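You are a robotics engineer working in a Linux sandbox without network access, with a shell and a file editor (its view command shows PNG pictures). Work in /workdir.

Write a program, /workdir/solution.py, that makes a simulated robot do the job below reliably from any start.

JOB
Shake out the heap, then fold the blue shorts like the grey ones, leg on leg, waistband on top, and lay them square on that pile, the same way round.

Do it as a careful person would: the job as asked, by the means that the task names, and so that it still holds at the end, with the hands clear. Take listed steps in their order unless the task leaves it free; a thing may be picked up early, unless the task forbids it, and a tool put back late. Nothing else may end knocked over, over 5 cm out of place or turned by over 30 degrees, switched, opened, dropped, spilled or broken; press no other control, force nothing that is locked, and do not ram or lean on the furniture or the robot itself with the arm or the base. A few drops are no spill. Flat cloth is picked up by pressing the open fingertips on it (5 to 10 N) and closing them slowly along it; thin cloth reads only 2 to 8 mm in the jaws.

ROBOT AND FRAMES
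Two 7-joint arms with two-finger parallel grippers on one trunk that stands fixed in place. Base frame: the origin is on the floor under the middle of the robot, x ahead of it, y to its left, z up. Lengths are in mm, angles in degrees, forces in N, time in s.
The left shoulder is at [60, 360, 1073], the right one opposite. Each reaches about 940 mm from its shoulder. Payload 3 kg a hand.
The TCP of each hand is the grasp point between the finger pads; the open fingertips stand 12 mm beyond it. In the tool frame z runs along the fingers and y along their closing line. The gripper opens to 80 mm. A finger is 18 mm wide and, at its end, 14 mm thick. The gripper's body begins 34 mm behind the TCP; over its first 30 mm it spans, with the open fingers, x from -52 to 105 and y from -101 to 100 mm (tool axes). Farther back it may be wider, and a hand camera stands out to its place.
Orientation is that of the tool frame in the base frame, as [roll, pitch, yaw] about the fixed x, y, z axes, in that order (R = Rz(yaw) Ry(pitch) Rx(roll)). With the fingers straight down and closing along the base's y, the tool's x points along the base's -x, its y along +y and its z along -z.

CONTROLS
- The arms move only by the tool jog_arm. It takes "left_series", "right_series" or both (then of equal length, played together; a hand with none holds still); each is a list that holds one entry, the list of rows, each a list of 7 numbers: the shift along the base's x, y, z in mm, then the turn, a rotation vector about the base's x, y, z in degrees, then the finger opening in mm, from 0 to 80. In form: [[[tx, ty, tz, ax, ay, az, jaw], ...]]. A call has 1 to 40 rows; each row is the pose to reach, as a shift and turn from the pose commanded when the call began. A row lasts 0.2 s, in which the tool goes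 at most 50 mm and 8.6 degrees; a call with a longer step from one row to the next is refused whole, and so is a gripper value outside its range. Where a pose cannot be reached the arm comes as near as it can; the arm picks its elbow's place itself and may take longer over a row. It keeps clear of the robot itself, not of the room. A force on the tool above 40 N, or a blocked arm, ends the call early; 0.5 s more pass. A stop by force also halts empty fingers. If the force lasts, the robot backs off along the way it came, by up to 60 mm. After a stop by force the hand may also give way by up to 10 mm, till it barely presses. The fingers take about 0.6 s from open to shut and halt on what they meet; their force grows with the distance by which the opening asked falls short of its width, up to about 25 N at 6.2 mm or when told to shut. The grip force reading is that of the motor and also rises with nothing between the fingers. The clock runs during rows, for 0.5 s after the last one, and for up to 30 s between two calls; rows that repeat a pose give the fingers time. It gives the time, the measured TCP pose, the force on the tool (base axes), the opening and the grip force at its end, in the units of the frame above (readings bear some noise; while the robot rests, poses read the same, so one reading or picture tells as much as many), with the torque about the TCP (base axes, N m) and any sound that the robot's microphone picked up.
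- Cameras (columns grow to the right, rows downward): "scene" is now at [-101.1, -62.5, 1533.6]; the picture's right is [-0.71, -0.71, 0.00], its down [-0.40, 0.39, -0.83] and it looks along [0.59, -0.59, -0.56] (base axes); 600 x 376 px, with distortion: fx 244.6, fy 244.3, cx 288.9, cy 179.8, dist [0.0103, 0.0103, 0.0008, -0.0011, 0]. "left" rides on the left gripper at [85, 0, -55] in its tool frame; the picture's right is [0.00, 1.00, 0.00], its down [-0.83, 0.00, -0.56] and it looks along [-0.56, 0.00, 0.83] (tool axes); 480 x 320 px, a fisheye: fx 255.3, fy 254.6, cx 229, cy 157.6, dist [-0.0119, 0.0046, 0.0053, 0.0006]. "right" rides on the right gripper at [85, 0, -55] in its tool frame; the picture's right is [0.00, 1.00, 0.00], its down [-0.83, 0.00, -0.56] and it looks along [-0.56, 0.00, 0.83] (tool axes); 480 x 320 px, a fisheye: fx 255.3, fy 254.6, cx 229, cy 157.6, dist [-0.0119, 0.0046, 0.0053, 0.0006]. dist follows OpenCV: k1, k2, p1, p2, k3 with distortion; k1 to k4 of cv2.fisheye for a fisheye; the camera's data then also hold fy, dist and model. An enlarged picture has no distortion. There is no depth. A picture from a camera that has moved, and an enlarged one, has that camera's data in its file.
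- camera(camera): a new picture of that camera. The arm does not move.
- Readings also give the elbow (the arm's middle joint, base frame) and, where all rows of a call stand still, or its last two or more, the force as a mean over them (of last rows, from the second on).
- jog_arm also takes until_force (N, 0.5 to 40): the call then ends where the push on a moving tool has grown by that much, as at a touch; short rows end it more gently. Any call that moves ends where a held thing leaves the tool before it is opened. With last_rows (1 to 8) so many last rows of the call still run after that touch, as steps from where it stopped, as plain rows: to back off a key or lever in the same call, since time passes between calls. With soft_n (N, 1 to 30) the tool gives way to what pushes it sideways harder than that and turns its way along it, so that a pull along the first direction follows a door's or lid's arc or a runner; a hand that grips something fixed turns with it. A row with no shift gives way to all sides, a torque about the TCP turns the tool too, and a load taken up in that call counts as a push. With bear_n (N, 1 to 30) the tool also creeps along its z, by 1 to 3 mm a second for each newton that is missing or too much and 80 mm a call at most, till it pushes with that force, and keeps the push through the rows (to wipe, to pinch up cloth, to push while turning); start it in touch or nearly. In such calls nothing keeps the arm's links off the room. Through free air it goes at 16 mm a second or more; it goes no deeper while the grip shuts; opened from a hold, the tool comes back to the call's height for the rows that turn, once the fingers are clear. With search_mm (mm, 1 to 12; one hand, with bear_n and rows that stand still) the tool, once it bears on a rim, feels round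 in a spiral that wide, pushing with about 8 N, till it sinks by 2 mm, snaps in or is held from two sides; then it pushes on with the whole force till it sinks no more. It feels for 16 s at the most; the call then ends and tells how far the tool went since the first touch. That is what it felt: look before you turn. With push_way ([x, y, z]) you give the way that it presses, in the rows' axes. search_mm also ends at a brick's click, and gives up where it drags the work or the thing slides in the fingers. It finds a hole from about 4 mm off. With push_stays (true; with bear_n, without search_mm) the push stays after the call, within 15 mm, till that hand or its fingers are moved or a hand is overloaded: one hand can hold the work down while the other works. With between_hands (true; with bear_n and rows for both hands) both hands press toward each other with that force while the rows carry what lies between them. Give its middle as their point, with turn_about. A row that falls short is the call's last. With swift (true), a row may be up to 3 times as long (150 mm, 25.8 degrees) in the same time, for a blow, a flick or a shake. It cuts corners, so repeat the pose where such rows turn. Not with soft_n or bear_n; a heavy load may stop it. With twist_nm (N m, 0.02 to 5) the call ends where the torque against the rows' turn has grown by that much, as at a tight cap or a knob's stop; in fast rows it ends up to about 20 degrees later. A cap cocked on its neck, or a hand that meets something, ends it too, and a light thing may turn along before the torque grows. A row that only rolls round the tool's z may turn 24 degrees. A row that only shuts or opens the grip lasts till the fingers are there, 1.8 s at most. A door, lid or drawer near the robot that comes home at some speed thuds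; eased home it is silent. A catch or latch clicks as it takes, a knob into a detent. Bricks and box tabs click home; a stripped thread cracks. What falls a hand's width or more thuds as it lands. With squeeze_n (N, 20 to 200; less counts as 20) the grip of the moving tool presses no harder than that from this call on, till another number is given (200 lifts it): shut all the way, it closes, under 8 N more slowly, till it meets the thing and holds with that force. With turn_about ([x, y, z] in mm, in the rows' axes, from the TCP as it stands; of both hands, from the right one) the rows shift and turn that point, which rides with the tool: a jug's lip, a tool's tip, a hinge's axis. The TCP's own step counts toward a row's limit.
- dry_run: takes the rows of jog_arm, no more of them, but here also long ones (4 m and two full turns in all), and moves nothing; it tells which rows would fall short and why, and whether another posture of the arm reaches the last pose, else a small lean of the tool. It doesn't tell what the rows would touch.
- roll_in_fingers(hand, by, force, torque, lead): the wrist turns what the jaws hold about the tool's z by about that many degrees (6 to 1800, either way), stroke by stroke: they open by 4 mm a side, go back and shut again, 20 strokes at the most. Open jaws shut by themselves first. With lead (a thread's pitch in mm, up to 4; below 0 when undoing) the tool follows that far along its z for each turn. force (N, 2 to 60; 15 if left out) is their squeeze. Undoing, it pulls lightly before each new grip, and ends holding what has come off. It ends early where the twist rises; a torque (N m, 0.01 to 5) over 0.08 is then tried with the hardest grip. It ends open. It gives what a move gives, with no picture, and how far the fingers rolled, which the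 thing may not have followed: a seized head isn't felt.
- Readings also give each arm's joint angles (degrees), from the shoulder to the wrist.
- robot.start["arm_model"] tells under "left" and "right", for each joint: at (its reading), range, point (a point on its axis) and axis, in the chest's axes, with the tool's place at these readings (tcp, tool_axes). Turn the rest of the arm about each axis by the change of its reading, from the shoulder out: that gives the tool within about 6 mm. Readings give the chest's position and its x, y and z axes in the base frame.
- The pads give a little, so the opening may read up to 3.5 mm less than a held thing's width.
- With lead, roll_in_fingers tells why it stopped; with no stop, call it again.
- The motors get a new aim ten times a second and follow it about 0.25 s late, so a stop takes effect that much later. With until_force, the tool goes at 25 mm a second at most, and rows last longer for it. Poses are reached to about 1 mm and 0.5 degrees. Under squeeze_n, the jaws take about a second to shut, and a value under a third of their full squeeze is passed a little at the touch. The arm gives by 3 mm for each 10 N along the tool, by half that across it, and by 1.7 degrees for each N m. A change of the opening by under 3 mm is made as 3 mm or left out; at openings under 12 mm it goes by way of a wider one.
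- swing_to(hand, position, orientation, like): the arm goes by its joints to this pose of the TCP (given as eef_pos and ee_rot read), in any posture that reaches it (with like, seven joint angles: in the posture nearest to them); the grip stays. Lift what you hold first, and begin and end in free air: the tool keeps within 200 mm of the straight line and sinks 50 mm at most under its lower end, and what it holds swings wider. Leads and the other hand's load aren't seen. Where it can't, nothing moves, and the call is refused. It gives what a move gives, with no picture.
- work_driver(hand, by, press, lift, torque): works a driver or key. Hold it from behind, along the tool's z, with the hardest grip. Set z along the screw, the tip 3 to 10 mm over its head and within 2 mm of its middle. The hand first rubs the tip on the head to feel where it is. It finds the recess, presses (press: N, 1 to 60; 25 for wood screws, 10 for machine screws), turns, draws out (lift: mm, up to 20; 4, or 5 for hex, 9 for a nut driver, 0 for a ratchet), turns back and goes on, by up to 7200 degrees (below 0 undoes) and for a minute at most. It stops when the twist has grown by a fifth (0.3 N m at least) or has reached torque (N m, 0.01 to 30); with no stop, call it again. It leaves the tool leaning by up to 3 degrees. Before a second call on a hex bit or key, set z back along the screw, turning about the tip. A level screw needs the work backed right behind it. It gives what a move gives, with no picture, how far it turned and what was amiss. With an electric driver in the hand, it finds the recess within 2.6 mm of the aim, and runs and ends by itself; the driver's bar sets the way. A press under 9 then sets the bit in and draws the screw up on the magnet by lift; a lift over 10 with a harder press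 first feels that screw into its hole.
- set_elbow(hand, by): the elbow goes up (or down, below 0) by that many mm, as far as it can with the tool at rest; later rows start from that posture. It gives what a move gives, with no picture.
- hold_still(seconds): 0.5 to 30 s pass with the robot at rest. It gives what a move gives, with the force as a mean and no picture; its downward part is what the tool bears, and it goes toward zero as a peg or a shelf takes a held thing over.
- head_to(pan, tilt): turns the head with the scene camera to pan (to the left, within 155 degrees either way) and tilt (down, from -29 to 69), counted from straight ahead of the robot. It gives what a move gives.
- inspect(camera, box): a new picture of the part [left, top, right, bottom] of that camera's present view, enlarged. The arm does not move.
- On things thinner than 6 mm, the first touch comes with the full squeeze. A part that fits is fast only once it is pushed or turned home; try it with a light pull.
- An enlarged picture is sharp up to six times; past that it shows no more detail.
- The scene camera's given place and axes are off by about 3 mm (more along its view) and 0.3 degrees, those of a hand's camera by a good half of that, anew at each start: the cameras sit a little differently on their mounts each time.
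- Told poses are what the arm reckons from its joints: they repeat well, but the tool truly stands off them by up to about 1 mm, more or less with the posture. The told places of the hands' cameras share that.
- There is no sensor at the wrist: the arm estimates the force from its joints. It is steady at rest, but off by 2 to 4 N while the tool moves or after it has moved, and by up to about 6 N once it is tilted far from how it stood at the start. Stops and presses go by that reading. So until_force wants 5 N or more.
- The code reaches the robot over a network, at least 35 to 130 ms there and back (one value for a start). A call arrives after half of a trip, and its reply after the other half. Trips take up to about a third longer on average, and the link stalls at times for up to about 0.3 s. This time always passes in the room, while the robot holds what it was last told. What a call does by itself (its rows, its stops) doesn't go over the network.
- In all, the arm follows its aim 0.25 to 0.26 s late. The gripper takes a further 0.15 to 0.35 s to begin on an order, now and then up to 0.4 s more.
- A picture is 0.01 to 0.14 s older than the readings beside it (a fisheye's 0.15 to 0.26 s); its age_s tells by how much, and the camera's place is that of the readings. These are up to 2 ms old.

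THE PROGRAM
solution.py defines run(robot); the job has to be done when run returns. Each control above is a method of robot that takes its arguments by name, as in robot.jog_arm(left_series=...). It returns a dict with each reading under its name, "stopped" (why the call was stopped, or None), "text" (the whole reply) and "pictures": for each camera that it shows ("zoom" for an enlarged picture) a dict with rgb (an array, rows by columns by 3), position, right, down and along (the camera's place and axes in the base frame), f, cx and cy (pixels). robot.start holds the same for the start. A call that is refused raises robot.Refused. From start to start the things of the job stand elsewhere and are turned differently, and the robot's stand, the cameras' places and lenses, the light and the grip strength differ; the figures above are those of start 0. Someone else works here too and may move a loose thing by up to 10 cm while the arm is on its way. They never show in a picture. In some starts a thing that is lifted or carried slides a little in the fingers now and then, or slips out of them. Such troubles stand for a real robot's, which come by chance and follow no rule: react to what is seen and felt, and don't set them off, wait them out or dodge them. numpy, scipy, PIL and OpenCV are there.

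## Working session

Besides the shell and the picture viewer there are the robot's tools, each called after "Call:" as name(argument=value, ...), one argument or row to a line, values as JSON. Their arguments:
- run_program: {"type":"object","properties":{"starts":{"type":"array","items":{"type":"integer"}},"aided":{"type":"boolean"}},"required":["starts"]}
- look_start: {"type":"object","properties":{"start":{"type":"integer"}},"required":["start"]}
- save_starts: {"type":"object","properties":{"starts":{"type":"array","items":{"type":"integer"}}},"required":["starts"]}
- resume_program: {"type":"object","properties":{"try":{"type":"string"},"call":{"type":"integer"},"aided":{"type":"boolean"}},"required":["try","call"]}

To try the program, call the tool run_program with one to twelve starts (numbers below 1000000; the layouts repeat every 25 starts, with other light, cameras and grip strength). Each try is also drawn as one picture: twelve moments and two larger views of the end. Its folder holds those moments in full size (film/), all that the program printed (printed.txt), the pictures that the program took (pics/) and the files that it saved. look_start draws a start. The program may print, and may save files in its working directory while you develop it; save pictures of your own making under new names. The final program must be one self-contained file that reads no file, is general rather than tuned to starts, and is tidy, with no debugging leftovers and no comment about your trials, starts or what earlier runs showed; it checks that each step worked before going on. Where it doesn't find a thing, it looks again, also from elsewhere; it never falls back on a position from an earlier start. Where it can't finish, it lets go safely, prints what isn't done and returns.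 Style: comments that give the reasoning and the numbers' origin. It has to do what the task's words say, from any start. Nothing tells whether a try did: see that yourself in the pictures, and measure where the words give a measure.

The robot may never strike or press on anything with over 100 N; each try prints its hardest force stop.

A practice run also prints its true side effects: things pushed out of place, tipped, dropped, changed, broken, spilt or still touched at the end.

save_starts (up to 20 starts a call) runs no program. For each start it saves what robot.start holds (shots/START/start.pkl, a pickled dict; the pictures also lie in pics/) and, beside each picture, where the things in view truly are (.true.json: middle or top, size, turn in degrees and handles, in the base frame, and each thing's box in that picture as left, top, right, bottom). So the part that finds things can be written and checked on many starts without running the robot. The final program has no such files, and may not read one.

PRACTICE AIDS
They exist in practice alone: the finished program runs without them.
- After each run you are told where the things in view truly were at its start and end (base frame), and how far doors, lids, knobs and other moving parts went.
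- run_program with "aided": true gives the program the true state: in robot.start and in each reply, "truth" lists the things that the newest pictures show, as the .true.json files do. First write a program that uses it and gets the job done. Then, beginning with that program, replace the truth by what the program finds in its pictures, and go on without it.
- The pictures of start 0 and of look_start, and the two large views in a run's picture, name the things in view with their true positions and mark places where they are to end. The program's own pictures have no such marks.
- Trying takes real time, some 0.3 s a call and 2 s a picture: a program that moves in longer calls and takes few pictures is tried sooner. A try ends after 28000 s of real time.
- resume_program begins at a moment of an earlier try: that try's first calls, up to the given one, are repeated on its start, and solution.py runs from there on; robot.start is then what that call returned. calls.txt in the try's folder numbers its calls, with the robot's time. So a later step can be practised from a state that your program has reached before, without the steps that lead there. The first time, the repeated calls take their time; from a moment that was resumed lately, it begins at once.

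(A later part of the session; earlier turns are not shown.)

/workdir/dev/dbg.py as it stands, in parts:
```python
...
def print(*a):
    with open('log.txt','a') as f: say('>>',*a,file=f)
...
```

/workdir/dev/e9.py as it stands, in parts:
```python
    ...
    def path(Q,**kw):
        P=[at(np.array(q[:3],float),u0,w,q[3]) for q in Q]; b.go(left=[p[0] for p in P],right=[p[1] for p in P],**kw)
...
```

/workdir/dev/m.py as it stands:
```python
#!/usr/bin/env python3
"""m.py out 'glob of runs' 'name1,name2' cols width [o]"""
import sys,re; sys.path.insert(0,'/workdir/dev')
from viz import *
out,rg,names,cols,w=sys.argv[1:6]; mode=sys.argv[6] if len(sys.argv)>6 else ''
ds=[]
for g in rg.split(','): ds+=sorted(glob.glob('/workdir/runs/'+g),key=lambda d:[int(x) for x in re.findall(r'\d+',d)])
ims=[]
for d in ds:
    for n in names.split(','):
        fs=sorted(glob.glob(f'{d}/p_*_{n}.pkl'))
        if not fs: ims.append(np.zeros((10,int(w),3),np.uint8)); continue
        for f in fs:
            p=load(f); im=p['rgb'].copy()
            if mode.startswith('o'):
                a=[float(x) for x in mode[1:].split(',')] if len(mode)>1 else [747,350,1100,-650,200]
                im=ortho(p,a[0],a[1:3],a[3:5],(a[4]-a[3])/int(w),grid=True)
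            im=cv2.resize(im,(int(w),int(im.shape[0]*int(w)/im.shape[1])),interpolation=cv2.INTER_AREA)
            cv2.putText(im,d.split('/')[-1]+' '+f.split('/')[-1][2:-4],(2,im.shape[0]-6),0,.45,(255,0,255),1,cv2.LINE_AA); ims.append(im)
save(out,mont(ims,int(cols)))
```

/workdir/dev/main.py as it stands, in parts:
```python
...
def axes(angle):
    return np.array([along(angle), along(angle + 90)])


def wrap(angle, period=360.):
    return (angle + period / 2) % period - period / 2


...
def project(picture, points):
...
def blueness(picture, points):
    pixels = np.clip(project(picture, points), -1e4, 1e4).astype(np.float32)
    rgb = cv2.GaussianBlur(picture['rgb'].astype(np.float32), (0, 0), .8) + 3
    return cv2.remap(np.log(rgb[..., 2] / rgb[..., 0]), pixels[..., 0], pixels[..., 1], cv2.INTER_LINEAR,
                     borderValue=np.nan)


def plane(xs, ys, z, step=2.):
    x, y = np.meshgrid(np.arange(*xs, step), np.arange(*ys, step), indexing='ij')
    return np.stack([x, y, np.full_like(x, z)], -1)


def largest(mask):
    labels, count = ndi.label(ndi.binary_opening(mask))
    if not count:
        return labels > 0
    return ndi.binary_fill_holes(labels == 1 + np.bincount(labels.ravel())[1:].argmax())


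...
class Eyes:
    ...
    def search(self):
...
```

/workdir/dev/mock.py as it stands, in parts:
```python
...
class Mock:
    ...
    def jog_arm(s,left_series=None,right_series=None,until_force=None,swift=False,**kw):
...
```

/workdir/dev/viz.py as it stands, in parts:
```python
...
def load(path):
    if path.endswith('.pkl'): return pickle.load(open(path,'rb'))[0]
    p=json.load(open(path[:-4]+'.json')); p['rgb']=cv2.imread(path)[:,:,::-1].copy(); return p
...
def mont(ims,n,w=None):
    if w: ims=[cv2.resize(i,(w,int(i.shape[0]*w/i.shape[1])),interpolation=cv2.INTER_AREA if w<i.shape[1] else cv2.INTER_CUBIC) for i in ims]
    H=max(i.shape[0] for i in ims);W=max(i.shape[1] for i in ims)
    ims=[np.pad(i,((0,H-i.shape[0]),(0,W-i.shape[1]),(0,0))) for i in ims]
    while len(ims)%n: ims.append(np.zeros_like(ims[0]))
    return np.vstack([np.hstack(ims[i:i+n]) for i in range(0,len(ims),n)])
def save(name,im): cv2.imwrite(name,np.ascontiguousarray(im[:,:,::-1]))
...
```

View /workdir/v1.png

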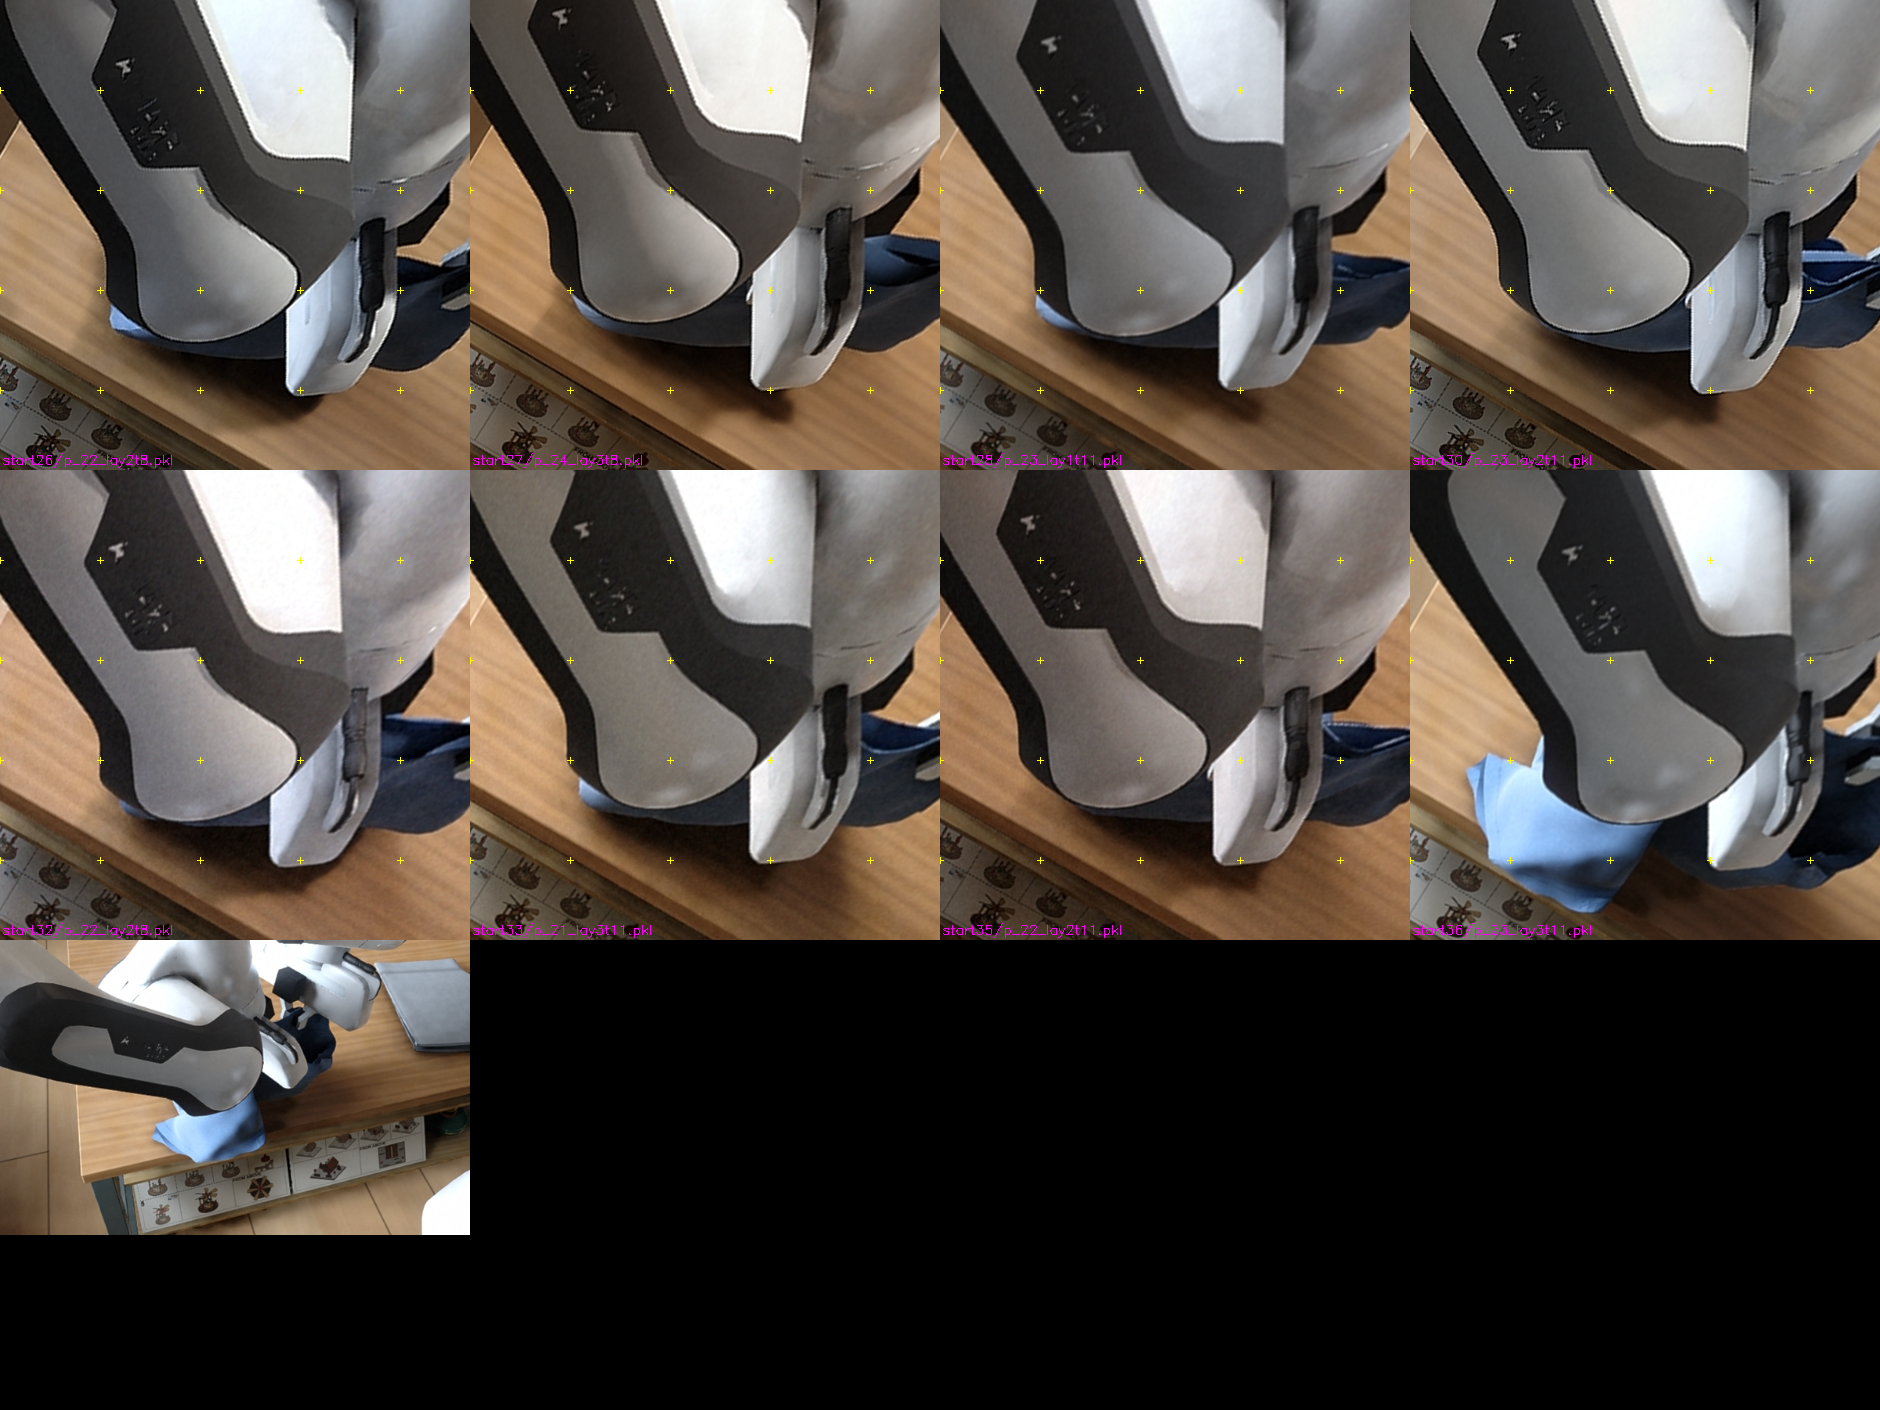

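```bash
cd /workdir && cat > dev/geo.py <<'E'
import sys,re,pickle; sys.path.insert(0,'/workdir/dev')
from viz import *
import main
from main import *
END=np.array([692,-42.]); ims=[]
for d in sorted(glob.glob('/workdir/runs/'+sys.argv[1])):
    fs=sorted(glob.glob(d+'/p_*_measureR.pkl'))
    if not fs: continue
    p,truth,st=pickle.load(open(fs[0],'rb'))
    grid=plane((385,950),(-450,200),755); col=blueness(p,grid); m=largest(col>np.nanpercentile(col,30)+.87)
    P=(grid[m][:,:2]-END)@axes(30).T
    left=lambda a:P[abs(P[:,0]-a)<6,1].max(); right=lambda a:P[abs(P[:,0]-a)<6,1].min()
    far=lambda b:P[abs(P[:,1]-b)<6,0].max(); near=lambda b:P[abs(P[:,1]-b)<6,0].min()
    r=cv2.minAreaRect(P.astype(np.float32))
    print(d[-7:],'left',[int(left(a)) for a in(-215,-160,-100,-40,0)],'right',[int(right(a)) for a in(-215,-150,-90)],int(P[:,1].min()),'near',[int(near(b)) for b in(70,-20,-120)],'far',[int(far(b)) for b in(60,0,-60)],'rect',np.round(r[1]),round(wrap(r[2],90),1),'box30',np.ptp(P,axis=0).round())
    W=470; U,V=np.meshgrid(np.linspace(90,-330,W),np.linspace(180,-240,W),indexing='ij')
    xy=np.stack([U,V],-1)@main.axes(30)+END
    uv=main.project(p,np.dstack([xy,np.full_like(U,755)])).astype(np.float32); o=cv2.remap(p['rgb'],uv[...,0],uv[...,1],cv2.INTER_CUBIC)
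    for u in range(-300,100,100):
        for v in range(-200,201,100): cv2.drawMarker(o,(int((180-v)*W/420),int((90-u)*W/420)),(255,255,0),0,6)
    cv2.putText(o,d[-7:],(2,W-6),0,.45,(255,0,255),1); ims.append(o)
save('/workdir/v1.png',mont(ims,4))
E
python3 dev/geo.py '029*'; python3 dev/m.py v2.png '029_start36,029_start27' uncoverband,takefoldedband 4 480 o750,330,800,-440,200; grep 'uncover_band pinch\|take_folded_band pinch' runs/029_start36/log.txt runs/029_start27/log.txt | cut -c1-120
```

```text
start26 left [111, 105, 97, 88, 84] right [-173, -179, -180] -181 near [-229, -236, -236] far [33, 35, 31] rect [291. 273.] -3.4 box30 [276. 296.]
start27 left [126, 121, 115, 107, 101] right [-181, -182, -177] -184 near [-226, -229, -228] far [36, 37, 36] rect [310. 268.] -1.9 box30 [270. 312.]
start28 left [126, 118, 108, 105, 100] right [-156, -162, -165] -166 near [-231, -234, -235] far [23, 22, 20] rect [287. 259.] -3.1 box30 [265. 293.]
start30 left [105, 102, 92, 91, 92] right [-190, -205, -216] -219 near [-229, -233, -235] far [36, 30, 28] rect [315. 267.] -4.0 box30 [275. 326.]
start32 left [99, 94, 91, 88, 88] right [-196, -202, -201] -203 near [-232, -235, -236] far [41, 46, 45] rect [299. 286.] -1.9 box30 [287. 302.]
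start33 left [117, 111, 108, 102, 98] right [-168, -184, -182] -184 near [-232, -236, -234] far [55, 48, 45] rect [298. 289.] -4.3 box30 [294. 302.]
start35 left [117, 110, 105, 100, 101] right [-178, -186, -188] -189 near [-231, -236, -237] far [47, 38, 36] rect [299. 283.] -3.4 box30 [289. 307.]
start36 left [165, 168, 143, 111, 82] right [-136, -159, -163] -164 near [-230, -220, -226] far [51, 36, 27] rect [327. 320.] -12.5 box30 [311. 346.]
runs/029_start36/log.txt:71 170.6 uncover_band pinch l:[602, -82, 760] F[2, 2, 2] w59.6 7 (left hand): the force on the 
runs/029_start36/log.txt:72 173.3 uncover_band pinch l:[602, -84, 759] F[0, 1, 8] w10.9 
runs/029_start36/log.txt:80 186.8 take_folded_band pinch r:[656, -261, 763] F[0, 0, 0] w75.9 7 (right hand): the force o
runs/029_start36/log.txt:81 192.9 take_folded_band pinch r:[656, -261, 764] F[1, -1, 10] w8.1 
runs/029_start36/log.txt:83 198.4 take_folded_band pinch l:[657, -158, 764] F[2, 0, 1] w69.7 7 (left hand): the force on
runs/029_start36/log.txt:84 201.2 take_folded_band pinch l:[657, -159, 765] F[0, -4, 8] w7.8 
runs/029_start36/log.txt:158 374.9 take_folded_band pinch r:[736, -112, 765] F[-1, 0, 2] w75.9 7 (right hand): the force
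runs/029_start36/log.txt:159 377.9 take_folded_band pinch r:[737, -112, 766] F[-1, 0, 10] w7.0 
runs/029_start36/log.txt:161 382.5 take_folded_band pinch l:[692, 13, 767] F[2, 1, 1] w70.0 6 (left hand): the force on 
runs/029_start36/log.txt:162 385.6 take_folded_band pinch l:[693, 13, 765] F[1, -2, 10] w8.4 
runs/029_start27/log.txt:71 161.0 uncover_band pinch l:[611, -85, 760] F[3, 1, 0] w60.0 7 (left hand): the force on the 
runs/029_start27/log.txt:72 163.0 uncover_band pinch l:[611, -86, 759] F[2, 1, 8] w3.6 
runs/029_start27/log.txt:80 175.6 take_folded_band pinch r:[649, -301, 763] F[1, 2, 1] w75.6 7 (right hand): the force o
runs/029_start27/log.txt:81 177.7 take_folded_band pinch r:[648, -301, 762] F[-3, 1, 10] w3.9 
runs/029_start27/log.txt:87 189.3 take_folded_band pinch r:[643, -299, 763] F[1, 1, 3] w75.9 6 (right hand): the force o
runs/029_start27/log.txt:88 192.3 take_folded_band pinch r:[644, -300, 764] F[-1, 2, 10] w4.5 
runs/029_start27/log.txt:90 197.7 take_folded_band pinch l:[656, -161, 763] F[1, 0, 0] w69.6 6 (left hand): the force on
runs/029_start27/log.txt:91 200.0 take_folded_band pinch l:[656, -163, 763] F[-3, 1, 11] w6.0 
runs/029_start27/log.txt:165 373.0 take_folded_band pinch r:[752, -98, 763] F[0, 2, 3] w75.9 7 (right hand): the force o
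runs/029_start27/log.txt:166 374.9 take_folded_band pinch r:[752, -98, 762] F[-1, 0, 10] w3.3 
runs/029_start27/log.txt:172 388.8 take_folded_band pinch r:[755, -103, 763] F[2, 1, 0] w75.6 6 (right hand): the force 
runs/029_start27/log.txt:173 392.4 take_folded_band pinch r:[756, -102, 761] F[-1, 1, 10] w4.5 
runs/029_start27/log.txt:175 397.3 take_folded_band pinch l:[689, 22, 763] F[1, 0, 0] w69.9 7 (left hand): the force on 
runs/029_start27/log.txt:176 400.6 take_folded_band pinch l:[690, 21, 763] F[0, -2, 9] w9.3 
```

View /workdir/v1.png

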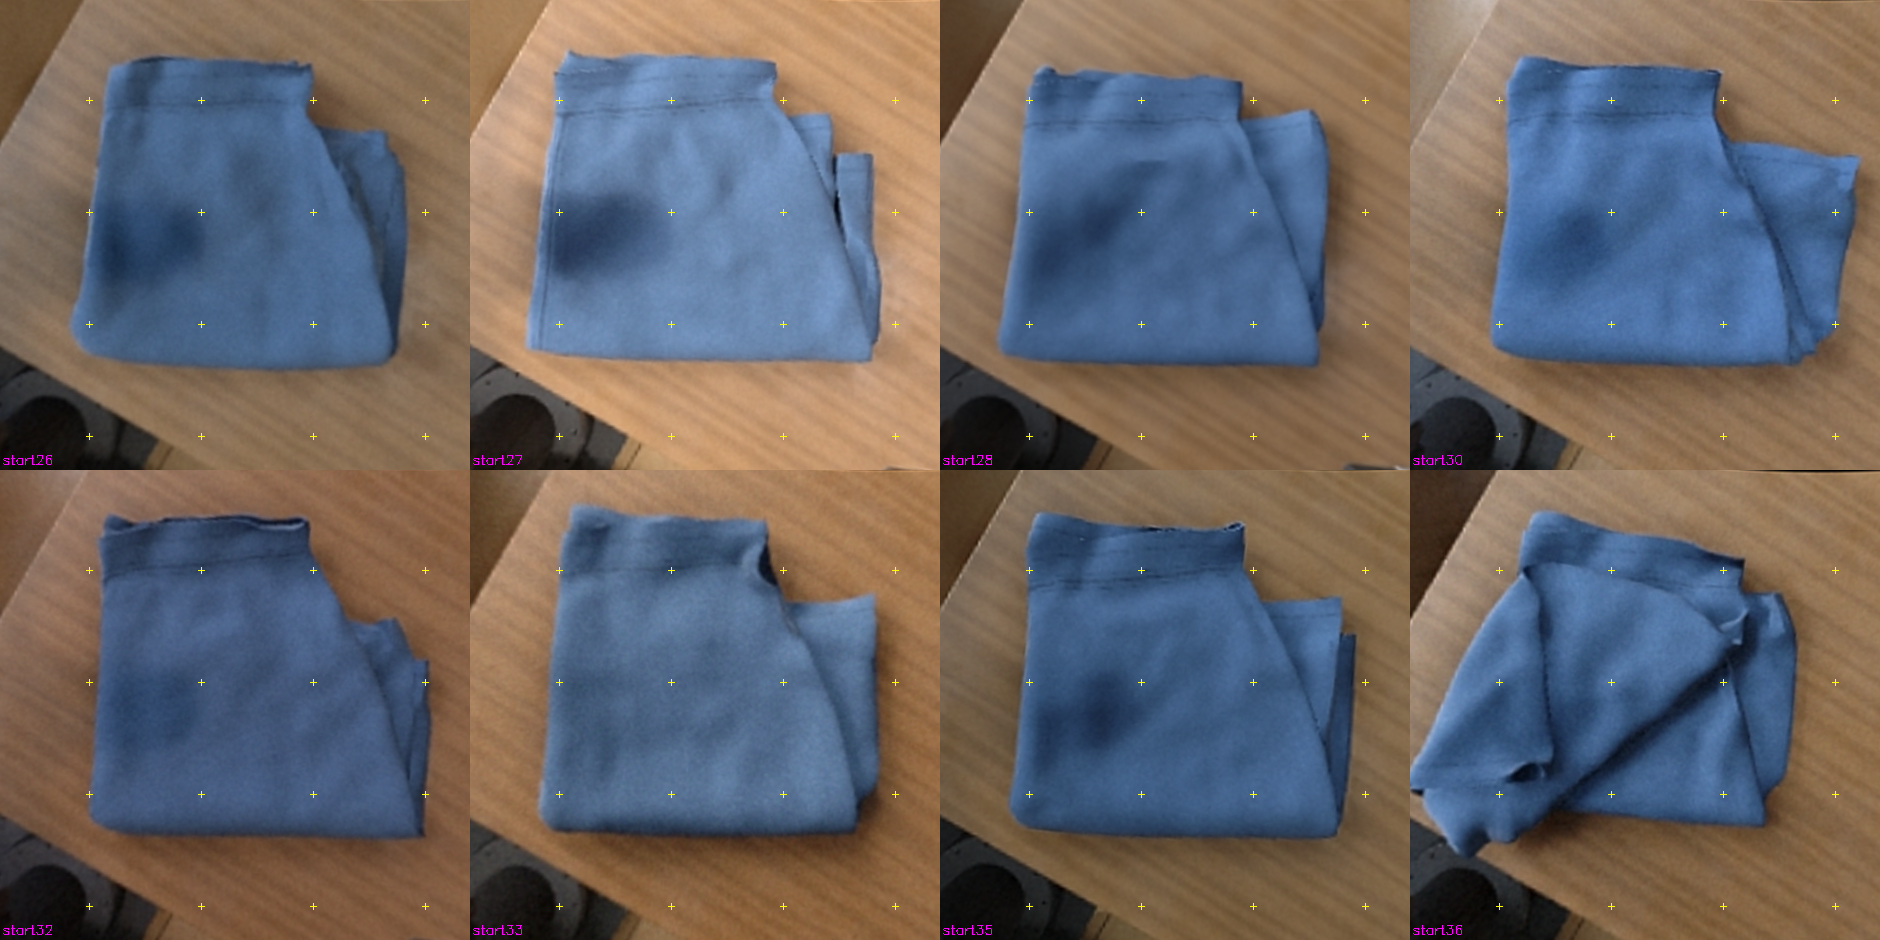

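View /workdir/v2.png

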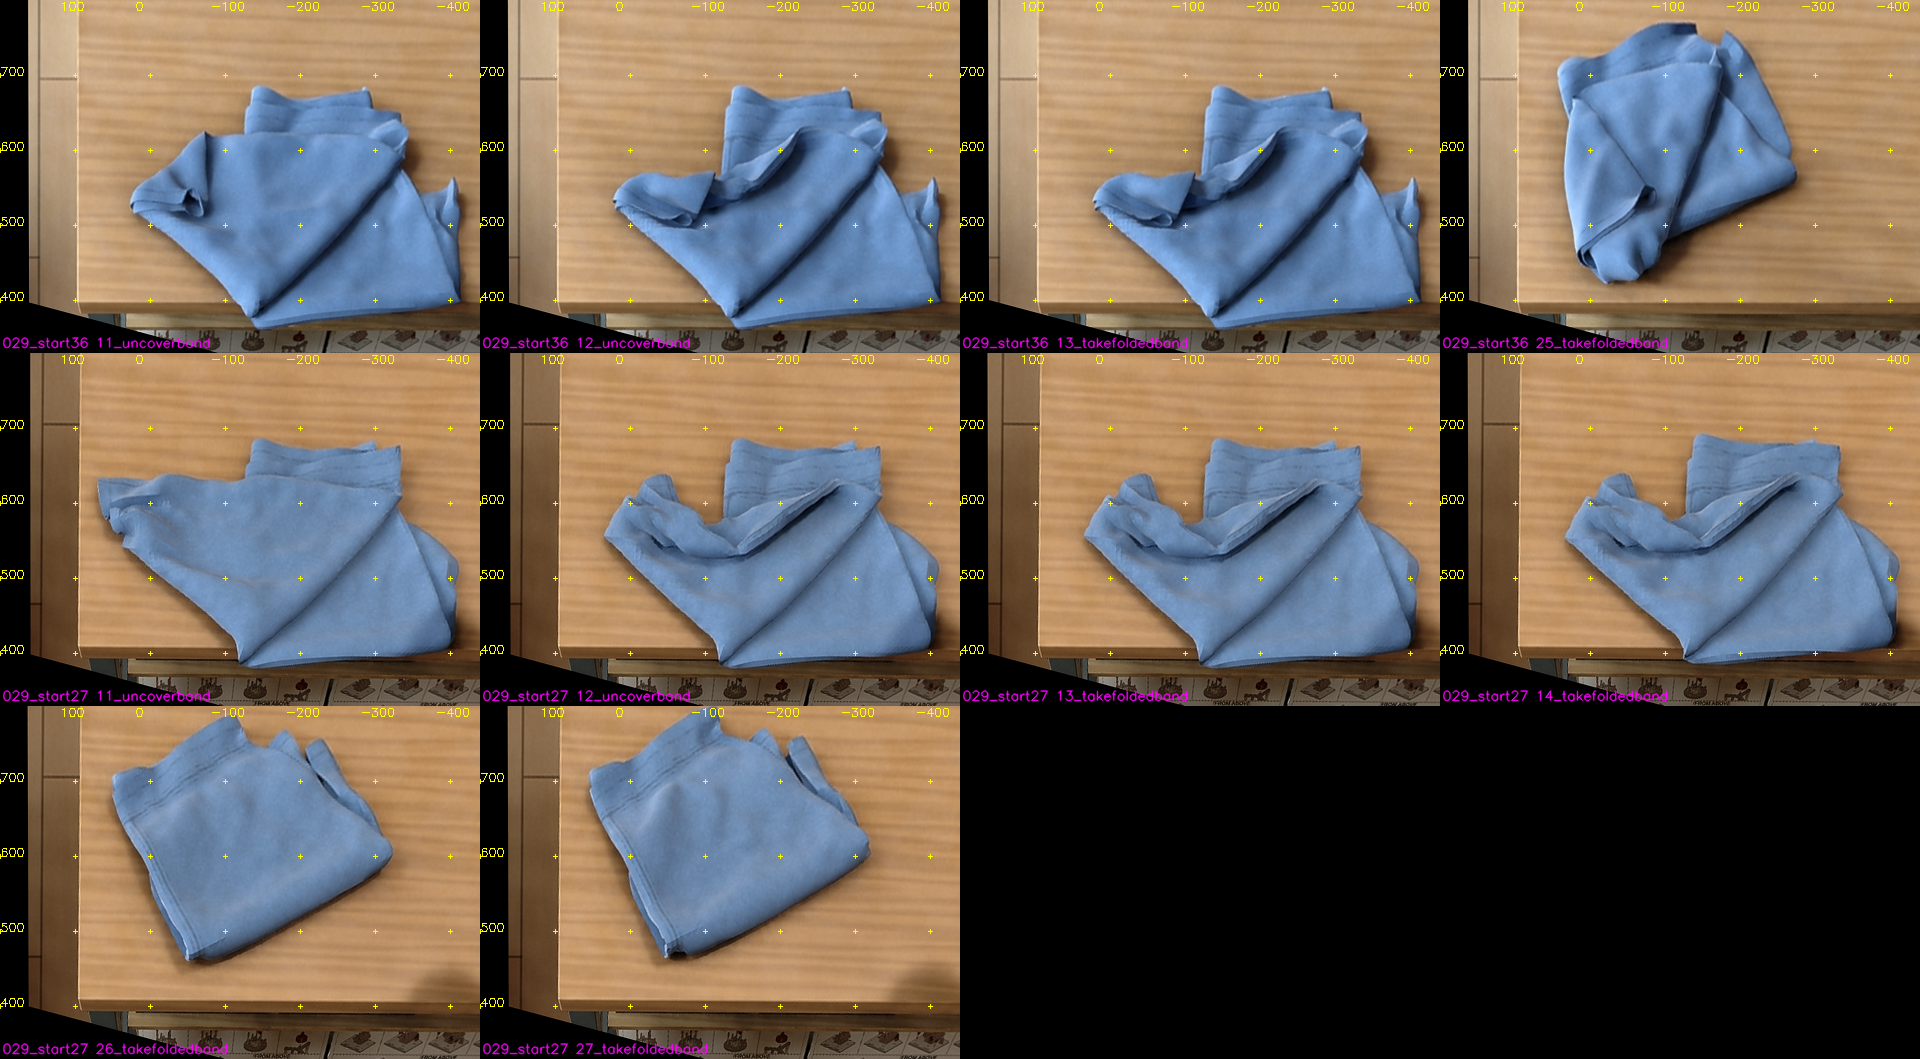

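```bash
cd /workdir && python3 - <<'E'
import pickle,glob,re
for d in sorted(glob.glob('runs/029_*')+glob.glob('runs/026_*')+['runs/020_start3']):
    out=[]
    for f in sorted(glob.glob(d+'/p_*hangandtrail.pkl'))[:2]+sorted(glob.glob(d+'/p_*holdbyhems.pkl'))[:1]:
        p,t,s=pickle.load(open(f,'rb')); out.append((s['right_width'],s['right_gripper_force'],s['left_gripper_force']))
    print(d[5:],out,'SLIP' if 'held thing' in open(d+'/log.txt').read() else '')
E
grep -l 'squeeze_n' runs/00*/calls.txt runs/01*/calls.txt 2>/dev/null | head -3; grep -ho 'squeeze_n[^,}]*' runs/*/calls.txt | sort | uniq -c; head -c 1200 runs/029_start25/calls.txt
```

```text
020_start3 [(6.1, 8.6, 0.1), (2.6, 4.8, 0.1)] SLIP
026_start12 [(4.8, 23.1, 0.1), (3.2, 24.4, 0.0), (2.9, 24.1, 24.0)] 
026_start13 [(5.4, 32.9, 0.1), (4.8, 7.0, 0.1), (4.8, 6.4, 7.2)] 
026_start14 [(4.8, 39.4, 0.0), (2.2, 38.9, 0.1), (2.0, 39.0, 39.4)] 
026_start15 [(5.2, 35.2, 0.1), (3.8, 38.4, 0.1), (3.8, 37.7, 37.7)] 
026_start16 [(5.3, 23.3, 0.0), (3.8, 24.2, 0.1), (3.4, 23.5, 26.3)] 
026_start17 [(5.2, 24.9, 0.1), (3.8, 26.7, 0.0), (3.8, 26.1, 27.2)] 
026_start18 [(5.6, 23.5, 0.0), (3.9, 25.2, 0.0), (3.9, 26.3, 26.0)] 
026_start19 [(6.2, 15.3, 0.1), (4.8, 7.7, 0.1)] SLIP
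026_start20 [(5.4, 26.8, 0.1), (3.5, 27.9, 0.1), (3.5, 27.1, 28.9)] 
026_start21 [(5.3, 28.8, 0.2), (3.7, 34.0, 0.0), (3.7, 34.4, 30.8)] 
026_start22 [(4.6, 31.5, 0.0), (3.4, 10.5, 0.1), (3.4, 10.7, 9.4)] 
026_start23 [(5.1, 13.1, 0.0), (4.3, 22.2, 0.1), (3.9, 21.5, 22.8)] 
029_start25 [(6.3, 10.1, 0.0), (4.8, 3.7, 0.0)] SLIP
029_start26 [(6.1, 11.9, 0.1), (4.7, 7.3, 0.1), (4.5, 7.6, 27.4)] 
029_start27 [(5.4, 30.7, 0.1), (3.9, 31.0, 0.1), (3.9, 30.5, 30.9)] 
029_start28 [(5.3, 22.4, 0.0), (3.9, 21.5, 0.0), (3.9, 21.6, 21.6)] 
029_start29 [(6.2, 13.5, 0.0), (3.9, 3.8, 0.2)] SLIP
029_start30 [(5.4, 34.8, 0.0), (4.0, 35.4, 0.0), (4.0, 35.6, 35.8)] 
029_start31 [(6.8, 4.9, 0.0), (7.0, 17.1, 0.0), (7.2, 17.1, 19.7)] 
029_start32 [(5.7, 23.4, 0.0), (4.4, 24.6, 0.1), (4.3, 24.5, 27.1)] 
029_start33 [(5.0, 24.4, 0.1), (4.0, 27.0, 0.0), (4.0, 27.2, 26.9)] 
029_start34 [(5.6, 19.2, 0.1), (4.8, 3.4, 0.1)] SLIP
029_start35 [(6.0, 10.9, 0.2), (1.9, 32.5, 0.0), (1.9, 32.8, 8.7)] 
029_start36 [(5.0, 24.1, 0.0), (4.5, 24.2, 0.1), (4.5, 24.2, 4.0)] 
1 1.2 s head_to
2 1.3 s camera
3 4.6 s jog_arm
4 4.8 s inspect
5 10.4 s jog_arm
6 10.6 s camera
7 16.2 s jog_arm
8 18.1 s jog_arm
9 23.7 s jog_arm
10 27.8 s jog_arm
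11 28.7 s jog_arm
12 31.3 s jog_arm
13 32.5 s hold_still
14 32.6 s inspect
15 38.4 s jog_arm
16 40.4 s jog_arm
17 42.0 s jog_arm
18 43.7 s jog_arm
19 43.8 s inspect
20 46.5 s jog_arm
21 48.5 s jog_arm
22 54.8 s jog_arm
23 59.2 s jog_arm
24 60.2 s jog_arm
25 63.1 s jog_arm
26 64.3 s hold_still
27 64.5 s inspect
28 70.7 s jog_arm
29 70.8 s inspect
30 73.9 s jog_arm
31 75.8 s jog_arm
32 82.1 s jog_arm
33 85.3 s jog_arm
34 88.8 s jog_arm
35 90.3 s jog_arm
36 91.7 s jog_arm
37 94.8 s swing_to
38 98.3 s jog_arm
39 99.7 s jog_arm
40 102.5 s swing_to
41 108.8 s jog_arm
42 110.8 s jog_arm
43 112.4 s jog_arm
44 115.8 s jog_arm
```

```bash
cd /workdir && cat > solution.py <<'E'
import numpy as np
def run(robot):
    def show(tag,r): print(tag,r['t'],r['right_eef_pos'],r['right_contact_force'],'w',r['right_width'],'grip',r['right_gripper_force'],r['stopped']); return r
    show('start',robot.start); print(robot.start['text'][:1500])
    def jog(tag,rows,**k): r=show(tag,robot.jog_arm(right_series=[[[0,0,z,0,0,0,j] for z,j in rows]],**k)); return r
    r=jog('lift',[(10,0),(30,0),(50,0)])
    r=jog('again30',[(0,0)]*3,squeeze_n=30); print(r['text'][:900])
    jog('sq40',[(0,0)]*3,squeeze_n=40)
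    jog('sq60',[(0,0)],squeeze_n=60)
    jog('sq200',[(0,0)]*3,squeeze_n=200)
    jog('lift',[(10,0),(30,0),(50,0)])
E
echo
```

```text
(no output)
```

Call:
resume_program(
  try="029_start29",
  call=22,
  aided=true,
)

```text
start 29: the program ran to its end; ended at 56 s after 6 calls; force stops 0; side effects: wash shorts is still touched; picture: runs/030_start29/film.png
truly, at the start (base frame, mm): blue shorts middle [632.0, -355.0, 778.0], its own corners (two of the hem, then the upper outer ends) [[583.0, -344.0, 746.0], [589.0, -461.0, 746.0], [697.0, -476.0, 748.0], [724.0, -326.0, 748.0]], the middle of its top edge [652.0, -431.0, 746.0], 18% lying open; folded grey shorts middle [655.0, -696.0, 769.0], turned -91.0 degrees; folded grey shorts middle [649.0, -702.0, 753.0], turned -94.0 degrees
truly, at the end (base frame, mm): blue shorts middle [554.0, -413.0, 779.0], its own corners (two of the hem, then the upper outer ends) [[480.0, -207.0, 868.0], [599.0, -537.0, 756.0], [577.0, -544.0, 781.0], [628.0, -300.0, 753.0]], the middle of its top edge [595.0, -471.0, 746.0], 21% lying open
start 49.3 [508.9, -216.2, 760.6] [-0.3, 1.0, 5.9] w 4.9 grip 5.8 None
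t: 49.3
left_eef_pos: [479.7, 280.1, 1000.3]
left_ee_rot: [-179.7, 0.1, 90.3]
left_contact_force: [0.6, -0.8, 1.1]
left_mean force: [0.62, -0.74, 1.02]
left_wrist_torque: [0.33, -0.03, 0.02]
left_width: 80.1
left_gripper_force: 0.0
left_joint angles: [27.4, -15.7, -16.6, 146.4, -5.6, 49.1, -74.7]
left_elbow: [62.0, 384.9, 1399.0]
right_eef_pos: [508.9, -216.2, 760.6]
right_ee_rot: [-180.0, -0.1, -68.7]
right_contact_force: [-0.3, 1.0, 5.9]
right_mean force: [-0.06, 0.92, 5.81]
right_wrist_torque: [-0.3, -0.04, 0.0]
right_width: 4.9
right_gripper_force: 5.8
right_joint angles: [10.3, 26.1, 5.6, 140.2, -10.7, 14.0, -85.6]
right_elbow: [268.1, -314.0, 1319.8]
right joints allow a turn about the tool's z of: [260.0, -160.0]
chest position: [-0.2, 0.2, 1073.1]
chest axes: [[1.0, 0.0, 0.0001], [0.0, 1.0, 0.0], [-0.0001, 0.0, 1.0]]
head pan, tilt: [-15.0, 42.0]
lift 50.5 [508.2, -216.5, 807.8] [0.2, -0.8, -0.7] w 4.7 grip 5.4 None
again30 51.6 [508.3, -216.5, 808.0] [0.0, -0.7, -0.2] w 4.7 grip 4.7 None
t: 51.6
left_eef_pos: [479.8, 280.0, 1000.2]
left_ee_rot: [-179.7, 0.1, 90.3]
left_contact_force: [0.8, -0.8, 0.9]
left_mean force: [0.91, -0.78, 0.83]
left_wrist_torque: [0.05, 0.09, 0.11]
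left_width: 80.1
left_gripper_force: 0.0
left_joint angles: [27.4, -15.7, -16.6, 146.4, -5.6, 49.1, -74.7]
left_elbow: [62.0, 385.1, 1398.8]
right_eef_pos: [508.3, -216.5, 808.0]
right_ee_rot: [-180.0, -0.1, -68.8]
right_contact_force: [0.0, -0.7, -0.2]
right_mean force: [0.04, -0.62, -0.25]
right_wrist_torque: [-0.09, -0.02, -0.06]
right_width: 4.7
right_gripper_force: 4.7
right_joint angles: [7.7, 18.1, 8.8, 142.3, -8.2, 20.0, -87.5]
right_elbow: [233.2, -324.0, 1348.1]
right joints allow a turn about the tool's z of: [260.0, -160.0]
chest position: [-0.1, 0.2, 1073.1]
chest axes: [[1.0, 0.0, 0.0], [0.0, 1.0, 0.0], [0.0, 0.0, 1.0]]
head pan, tilt: [-15.0, 42.0]
sq40 52.8 [508.3, -216.5, 808.0] [0.0, -0.7, -0.4] w 4.7 grip 4.8 None
sq60 53.5 [508.3, -216.5, 808.0] [0.0, -0.6, -0.2] w 4.7 grip 4.6 None
sq200 54.6 [508.3, -216.5, 808.0] [0.1, -0.6, -0.2] w 4.7 grip 4.8 None
lift 55.8 [508.2, -216.7, 857.9] [-0.4, -0.3, -1.4] w 4.4 grip 5.1 None
```

```bash
cd /workdir && cat > solution.py <<'E'
import numpy as np
def run(robot):
    def show(tag,r): print(tag,r['t'],r['right_eef_pos'],r['right_contact_force'],'w',r['right_width'],'grip',r['right_gripper_force'],r['stopped']); return r
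    show('start',robot.start)
    def jog(tag,rows,**k): r=show(tag,robot.jog_arm(right_series=[[[0,0,z,0,0,0,j] for z,j in rows]],**k)); return r
    jog('1',[(0,1)],squeeze_n=200)
    jog('0',[(0,0)]*2)
    jog('4,0',[(0,4),(0,0),(0,0)])
    jog('8,0',[(0,8),(0,0),(0,0)])
    jog('8,0 sq30',[(0,8),(0,0),(0,0)],squeeze_n=30)
    jog('8,0 sq200',[(0,8),(0,0),(0,0)],squeeze_n=200)
    jog('lift',[(10,0),(30,0),(50,0)])
E
echo
```

```text
(no output)
```

Call:
resume_program(
  try="029_start29",
  call=22,
  aided=true,
)

```text
start 29: the program ran to its end; ended at 69 s after 7 calls; force stops 0; side effects: wash shorts is still touched; picture: runs/031_start29/film.png
truly, at the start (base frame, mm): blue shorts middle [632.0, -355.0, 778.0], its own corners (two of the hem, then the upper outer ends) [[583.0, -344.0, 746.0], [589.0, -461.0, 746.0], [697.0, -476.0, 748.0], [724.0, -326.0, 748.0]], the middle of its top edge [652.0, -431.0, 746.0], 18% lying open; folded grey shorts middle [655.0, -696.0, 769.0], turned -91.0 degrees; folded grey shorts middle [649.0, -702.0, 753.0], turned -94.0 degrees
truly, at the end (base frame, mm): blue shorts middle [555.0, -414.0, 775.0], its own corners (two of the hem, then the upper outer ends) [[481.0, -203.0, 820.0], [599.0, -537.0, 754.0], [577.0, -544.0, 780.0], [627.0, -299.0, 753.0]], the middle of its top edge [595.0, -472.0, 746.0], 21% lying open; bamboo bed tray middle [765.0, -65.0, 573.0], turned -90.0 degrees
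start 49.3 [508.9, -216.2, 760.6] [-0.3, 1.0, 5.9] w 4.9 grip 5.8 None
1 54.9 [508.9, -216.2, 760.6] [-0.3, 1.0, 5.8] w 4.9 grip 6.3 None
0 60.6 [508.9, -216.2, 760.6] [-0.3, 1.0, 5.9] w 4.9 grip 5.4 None
4,0 62.9 [509.1, -216.3, 761.9] [0.4, 0.8, 0.9] w 3.9 grip 25.8 None
8,0 64.8 [509.1, -216.4, 761.6] [0.5, 0.5, 0.9] w 3.9 grip 19.9 None
8,0 sq30 66.3 [509.3, -216.4, 761.4] [0.6, 0.5, 2.4] w 3.9 grip 20.1 None
8,0 sq200 67.7 [509.2, -216.5, 761.8] [0.5, 0.6, 0.8] w 3.9 grip 26.4 None
lift 68.8 [507.8, -216.3, 807.9] [0.9, -0.2, -0.7] w 3.6 grip 25.5 None
```

```bash
cd /workdir; grep -n 'squeeze' dev/main*.py | cut -c1-150 | head; ls dev; python3 - <<'E'
import pickle,glob,re
# pinch duration against the grip force seen at the next picture
rows=[]
for d in sorted(glob.glob('runs/02[0-9]_*')):
    try: L=open(d+'/log.txt').read().split('\n')
    except: continue
    last={}; tp=0
    for l in L:
        m=re.match(r'(\d+) ([\d.]+) (\w+) (\w+) (.*)',l)
        if m:
            t=float(m[2])
            if m[4]=='pinch' and 'the force' not in l: last[m[5][0]]=(t-tp,m[3])
            if m[4] in('release','park'):
                for h in 'lr':
                    if h+':[' in l: last.pop(h,None)
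            tp=t
        m=re.search(r'PIC (\d+) (\w+)',l)
        if m and last:
            s=pickle.load(open(f'{d}/p_{int(m[1]):02d}_{m[2]}.pkl','rb'))[2]
            for h,(dt,tag) in last.items():
                H='left' if h=='l' else 'right'; rows.append((round(dt,1),s[H+'_width'],s[H+'_gripper_force'],tag))
            last={}
import numpy as np
for lo,hi in[(0,2.5),(2.5,3.5),(3.5,4.5),(4.5,5.5),(5.5,9)]:
    f=np.array([r[2] for r in rows if lo<=r[0]<hi]); w=np.array([r[1] for r in rows if lo<=r[0]<hi])
    if len(f): print(lo,hi,len(f),np.percentile(f,[0,10,50,90]).round(1),(f<15).sum(),np.percentile(w,[10,50,90]))
print([r for r in rows if r[2]<15])
E
```

```text
dev/main.py:196:                stopped = self.shift({hand: rows + [0, 0, relief]}, jaws, squeeze_n=30)
dev/main.py:198:                stopped = self.shift({hand: rows}, jaws, squeeze_n=30, bear_n=press, push_way=[0, 0, -1])
dev/main.py:202:                self.shift({hand: [[0, 0, 1]] * 2}, [0, 0], squeeze_n=30)
dev/main.py:438:            arms.shift({RIGHT: [[0, 0, 0]]}, [0], squeeze_n=30)
dev/main17.py:184:                stopped = self.shift({hand: [[0, 0, relief]] * 4}, [opening, 0, 0, 0], squeeze_n=30)
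dev/main17.py:186:                stopped = self.shift({hand: [[0, 0, 0]] * 4}, [opening, 0, 0, 0], squeeze_n=30,
dev/main17.py:191:                self.shift({hand: [[0, 0, 1]] * 2}, [0, 0], squeeze_n=30)
dev/main17.py:411:            arms.shift({RIGHT: [[0, 0, 0]]}, [0], squeeze_n=30)
dev/main19.py:184:                stopped = self.shift({hand: [[0, 0, relief]] * 4}, [opening, 0, 0, 0], squeeze_n=30)
dev/main19.py:186:                stopped = self.shift({hand: [[0, 0, 0]] * 4}, [opening, 0, 0, 0], squeeze_n=30,
ab.py
base.py
chain.py
cmp.py
dbg.py
e1.py
e2.py
e3.py
e4.py
e5.py
e6.py
e7.py
e8.py
e9.py
fin.py
fin20.py
geo.py
holds.py
kin.py
lib.py
lib1.py
m.py
main.py
main17.py
main19.py
main20.py
main21.py
main25.py
main26.py
mock.py
piles.py
r22.py
r24.py
v17.py
v18.py
v19.py
v20.py
v21.py
v25.py
v26.py
v27.py
viz.py
0 2.5 7 [22.1 24.9 27.8 31.7] 0 [5.2  5.5  6.88]
2.5 3.5 48 [ 4.3 13.4 25.6 34.3] 6 [3.57 5.1  7.62]
3.5 4.5 86 [ 9.5 21.6 27.8 38.5] 3 [3.15 4.1  7.  ]
4.5 5.5 16 [22.9 24.3 26.  27.4] 0 [2.8  3.65 4.3 ]
5.5 9 45 [ 3.4  4.2  8.  27.2] 32 [3.34 4.2  6.5 ]
[(3.2, 6.5, 11.8, 'take_folded_band'), (6.2, 3.3, 7.5, 'take_tip'), (6.1, 2.6, 4.8, 'take_tip'), (3.8, 2.9, 14.4, 'take_tip'), (6.2, 4.2, 7.6, 'take_tip'), (6.2, 4.2, 8.0, 'take_tip'), (6.2, 3.4, 8.2, 'take_tip'), (6.2, 4.2, 4.7, 'take_tip'), (6.2, 6.1, 4.7, 'take_tip'), (6.3, 4.5, 3.8, 'take_tip'), (6.1, 4.2, 8.4, 'take_tip'), (6.3, 4.2, 7.3, 'take_tip'), (6.3, 4.6, 4.4, 'take_tip'), (6.3, 4.2, 7.4, 'take_tip'), (4.3, 7.0, 13.0, 'take_folded_band'), (6.2, 6.8, 6.6, 'take_tip'), (6.1, 4.5, 6.8, 'take_tip'), (6.1, 3.9, 8.6, 'take_tip'), (3.0, 3.7, 4.3, 'take_tip'), (6.1, 4.8, 7.0, 'take_tip'), (6.2, 4.4, 7.2, 'take_tip'), (6.2, 4.8, 7.7, 'take_tip'), (6.3, 3.4, 10.5, 'take_tip'), (6.2, 3.6, 9.4, 'take_tip'),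 (6.2, 6.5, 8.3, 'take_tip'), (6.3, 4.8, 3.7, 'take_tip'), (6.1, 4.7, 7.3, 'take_tip'), (6.2, 6.7, 5.8, 'take_folded_band'), (3.6, 6.4, 9.5, 'take_folded_band'), (6.1, 3.9, 3.8, 'take_tip'), (3.1, 4.5, 13.0, 'take_tip'), (6.2, 3.4, 6.7, 'take_tip'), (2.6, 6.2, 13.5, 'take_folded_band'), (3.4, 7.0, 11.0, 'take_folded_band'), (6.1, 4.8, 3.4, 'take_tip'), (6.2, 3.8, 8.7, 'take_tip'), (6.2, 6.5, 9.5, 'take_folded_band'), (2.8, 6.0, 4.4, 'take_folded_band'), (6.2, 7.4, 11.5, 'take_folded_band'), (6.2, 4.8, 4.0, 'take_tip'), (6.1, 6.7, 7.9, 'take_folded_band')]
```

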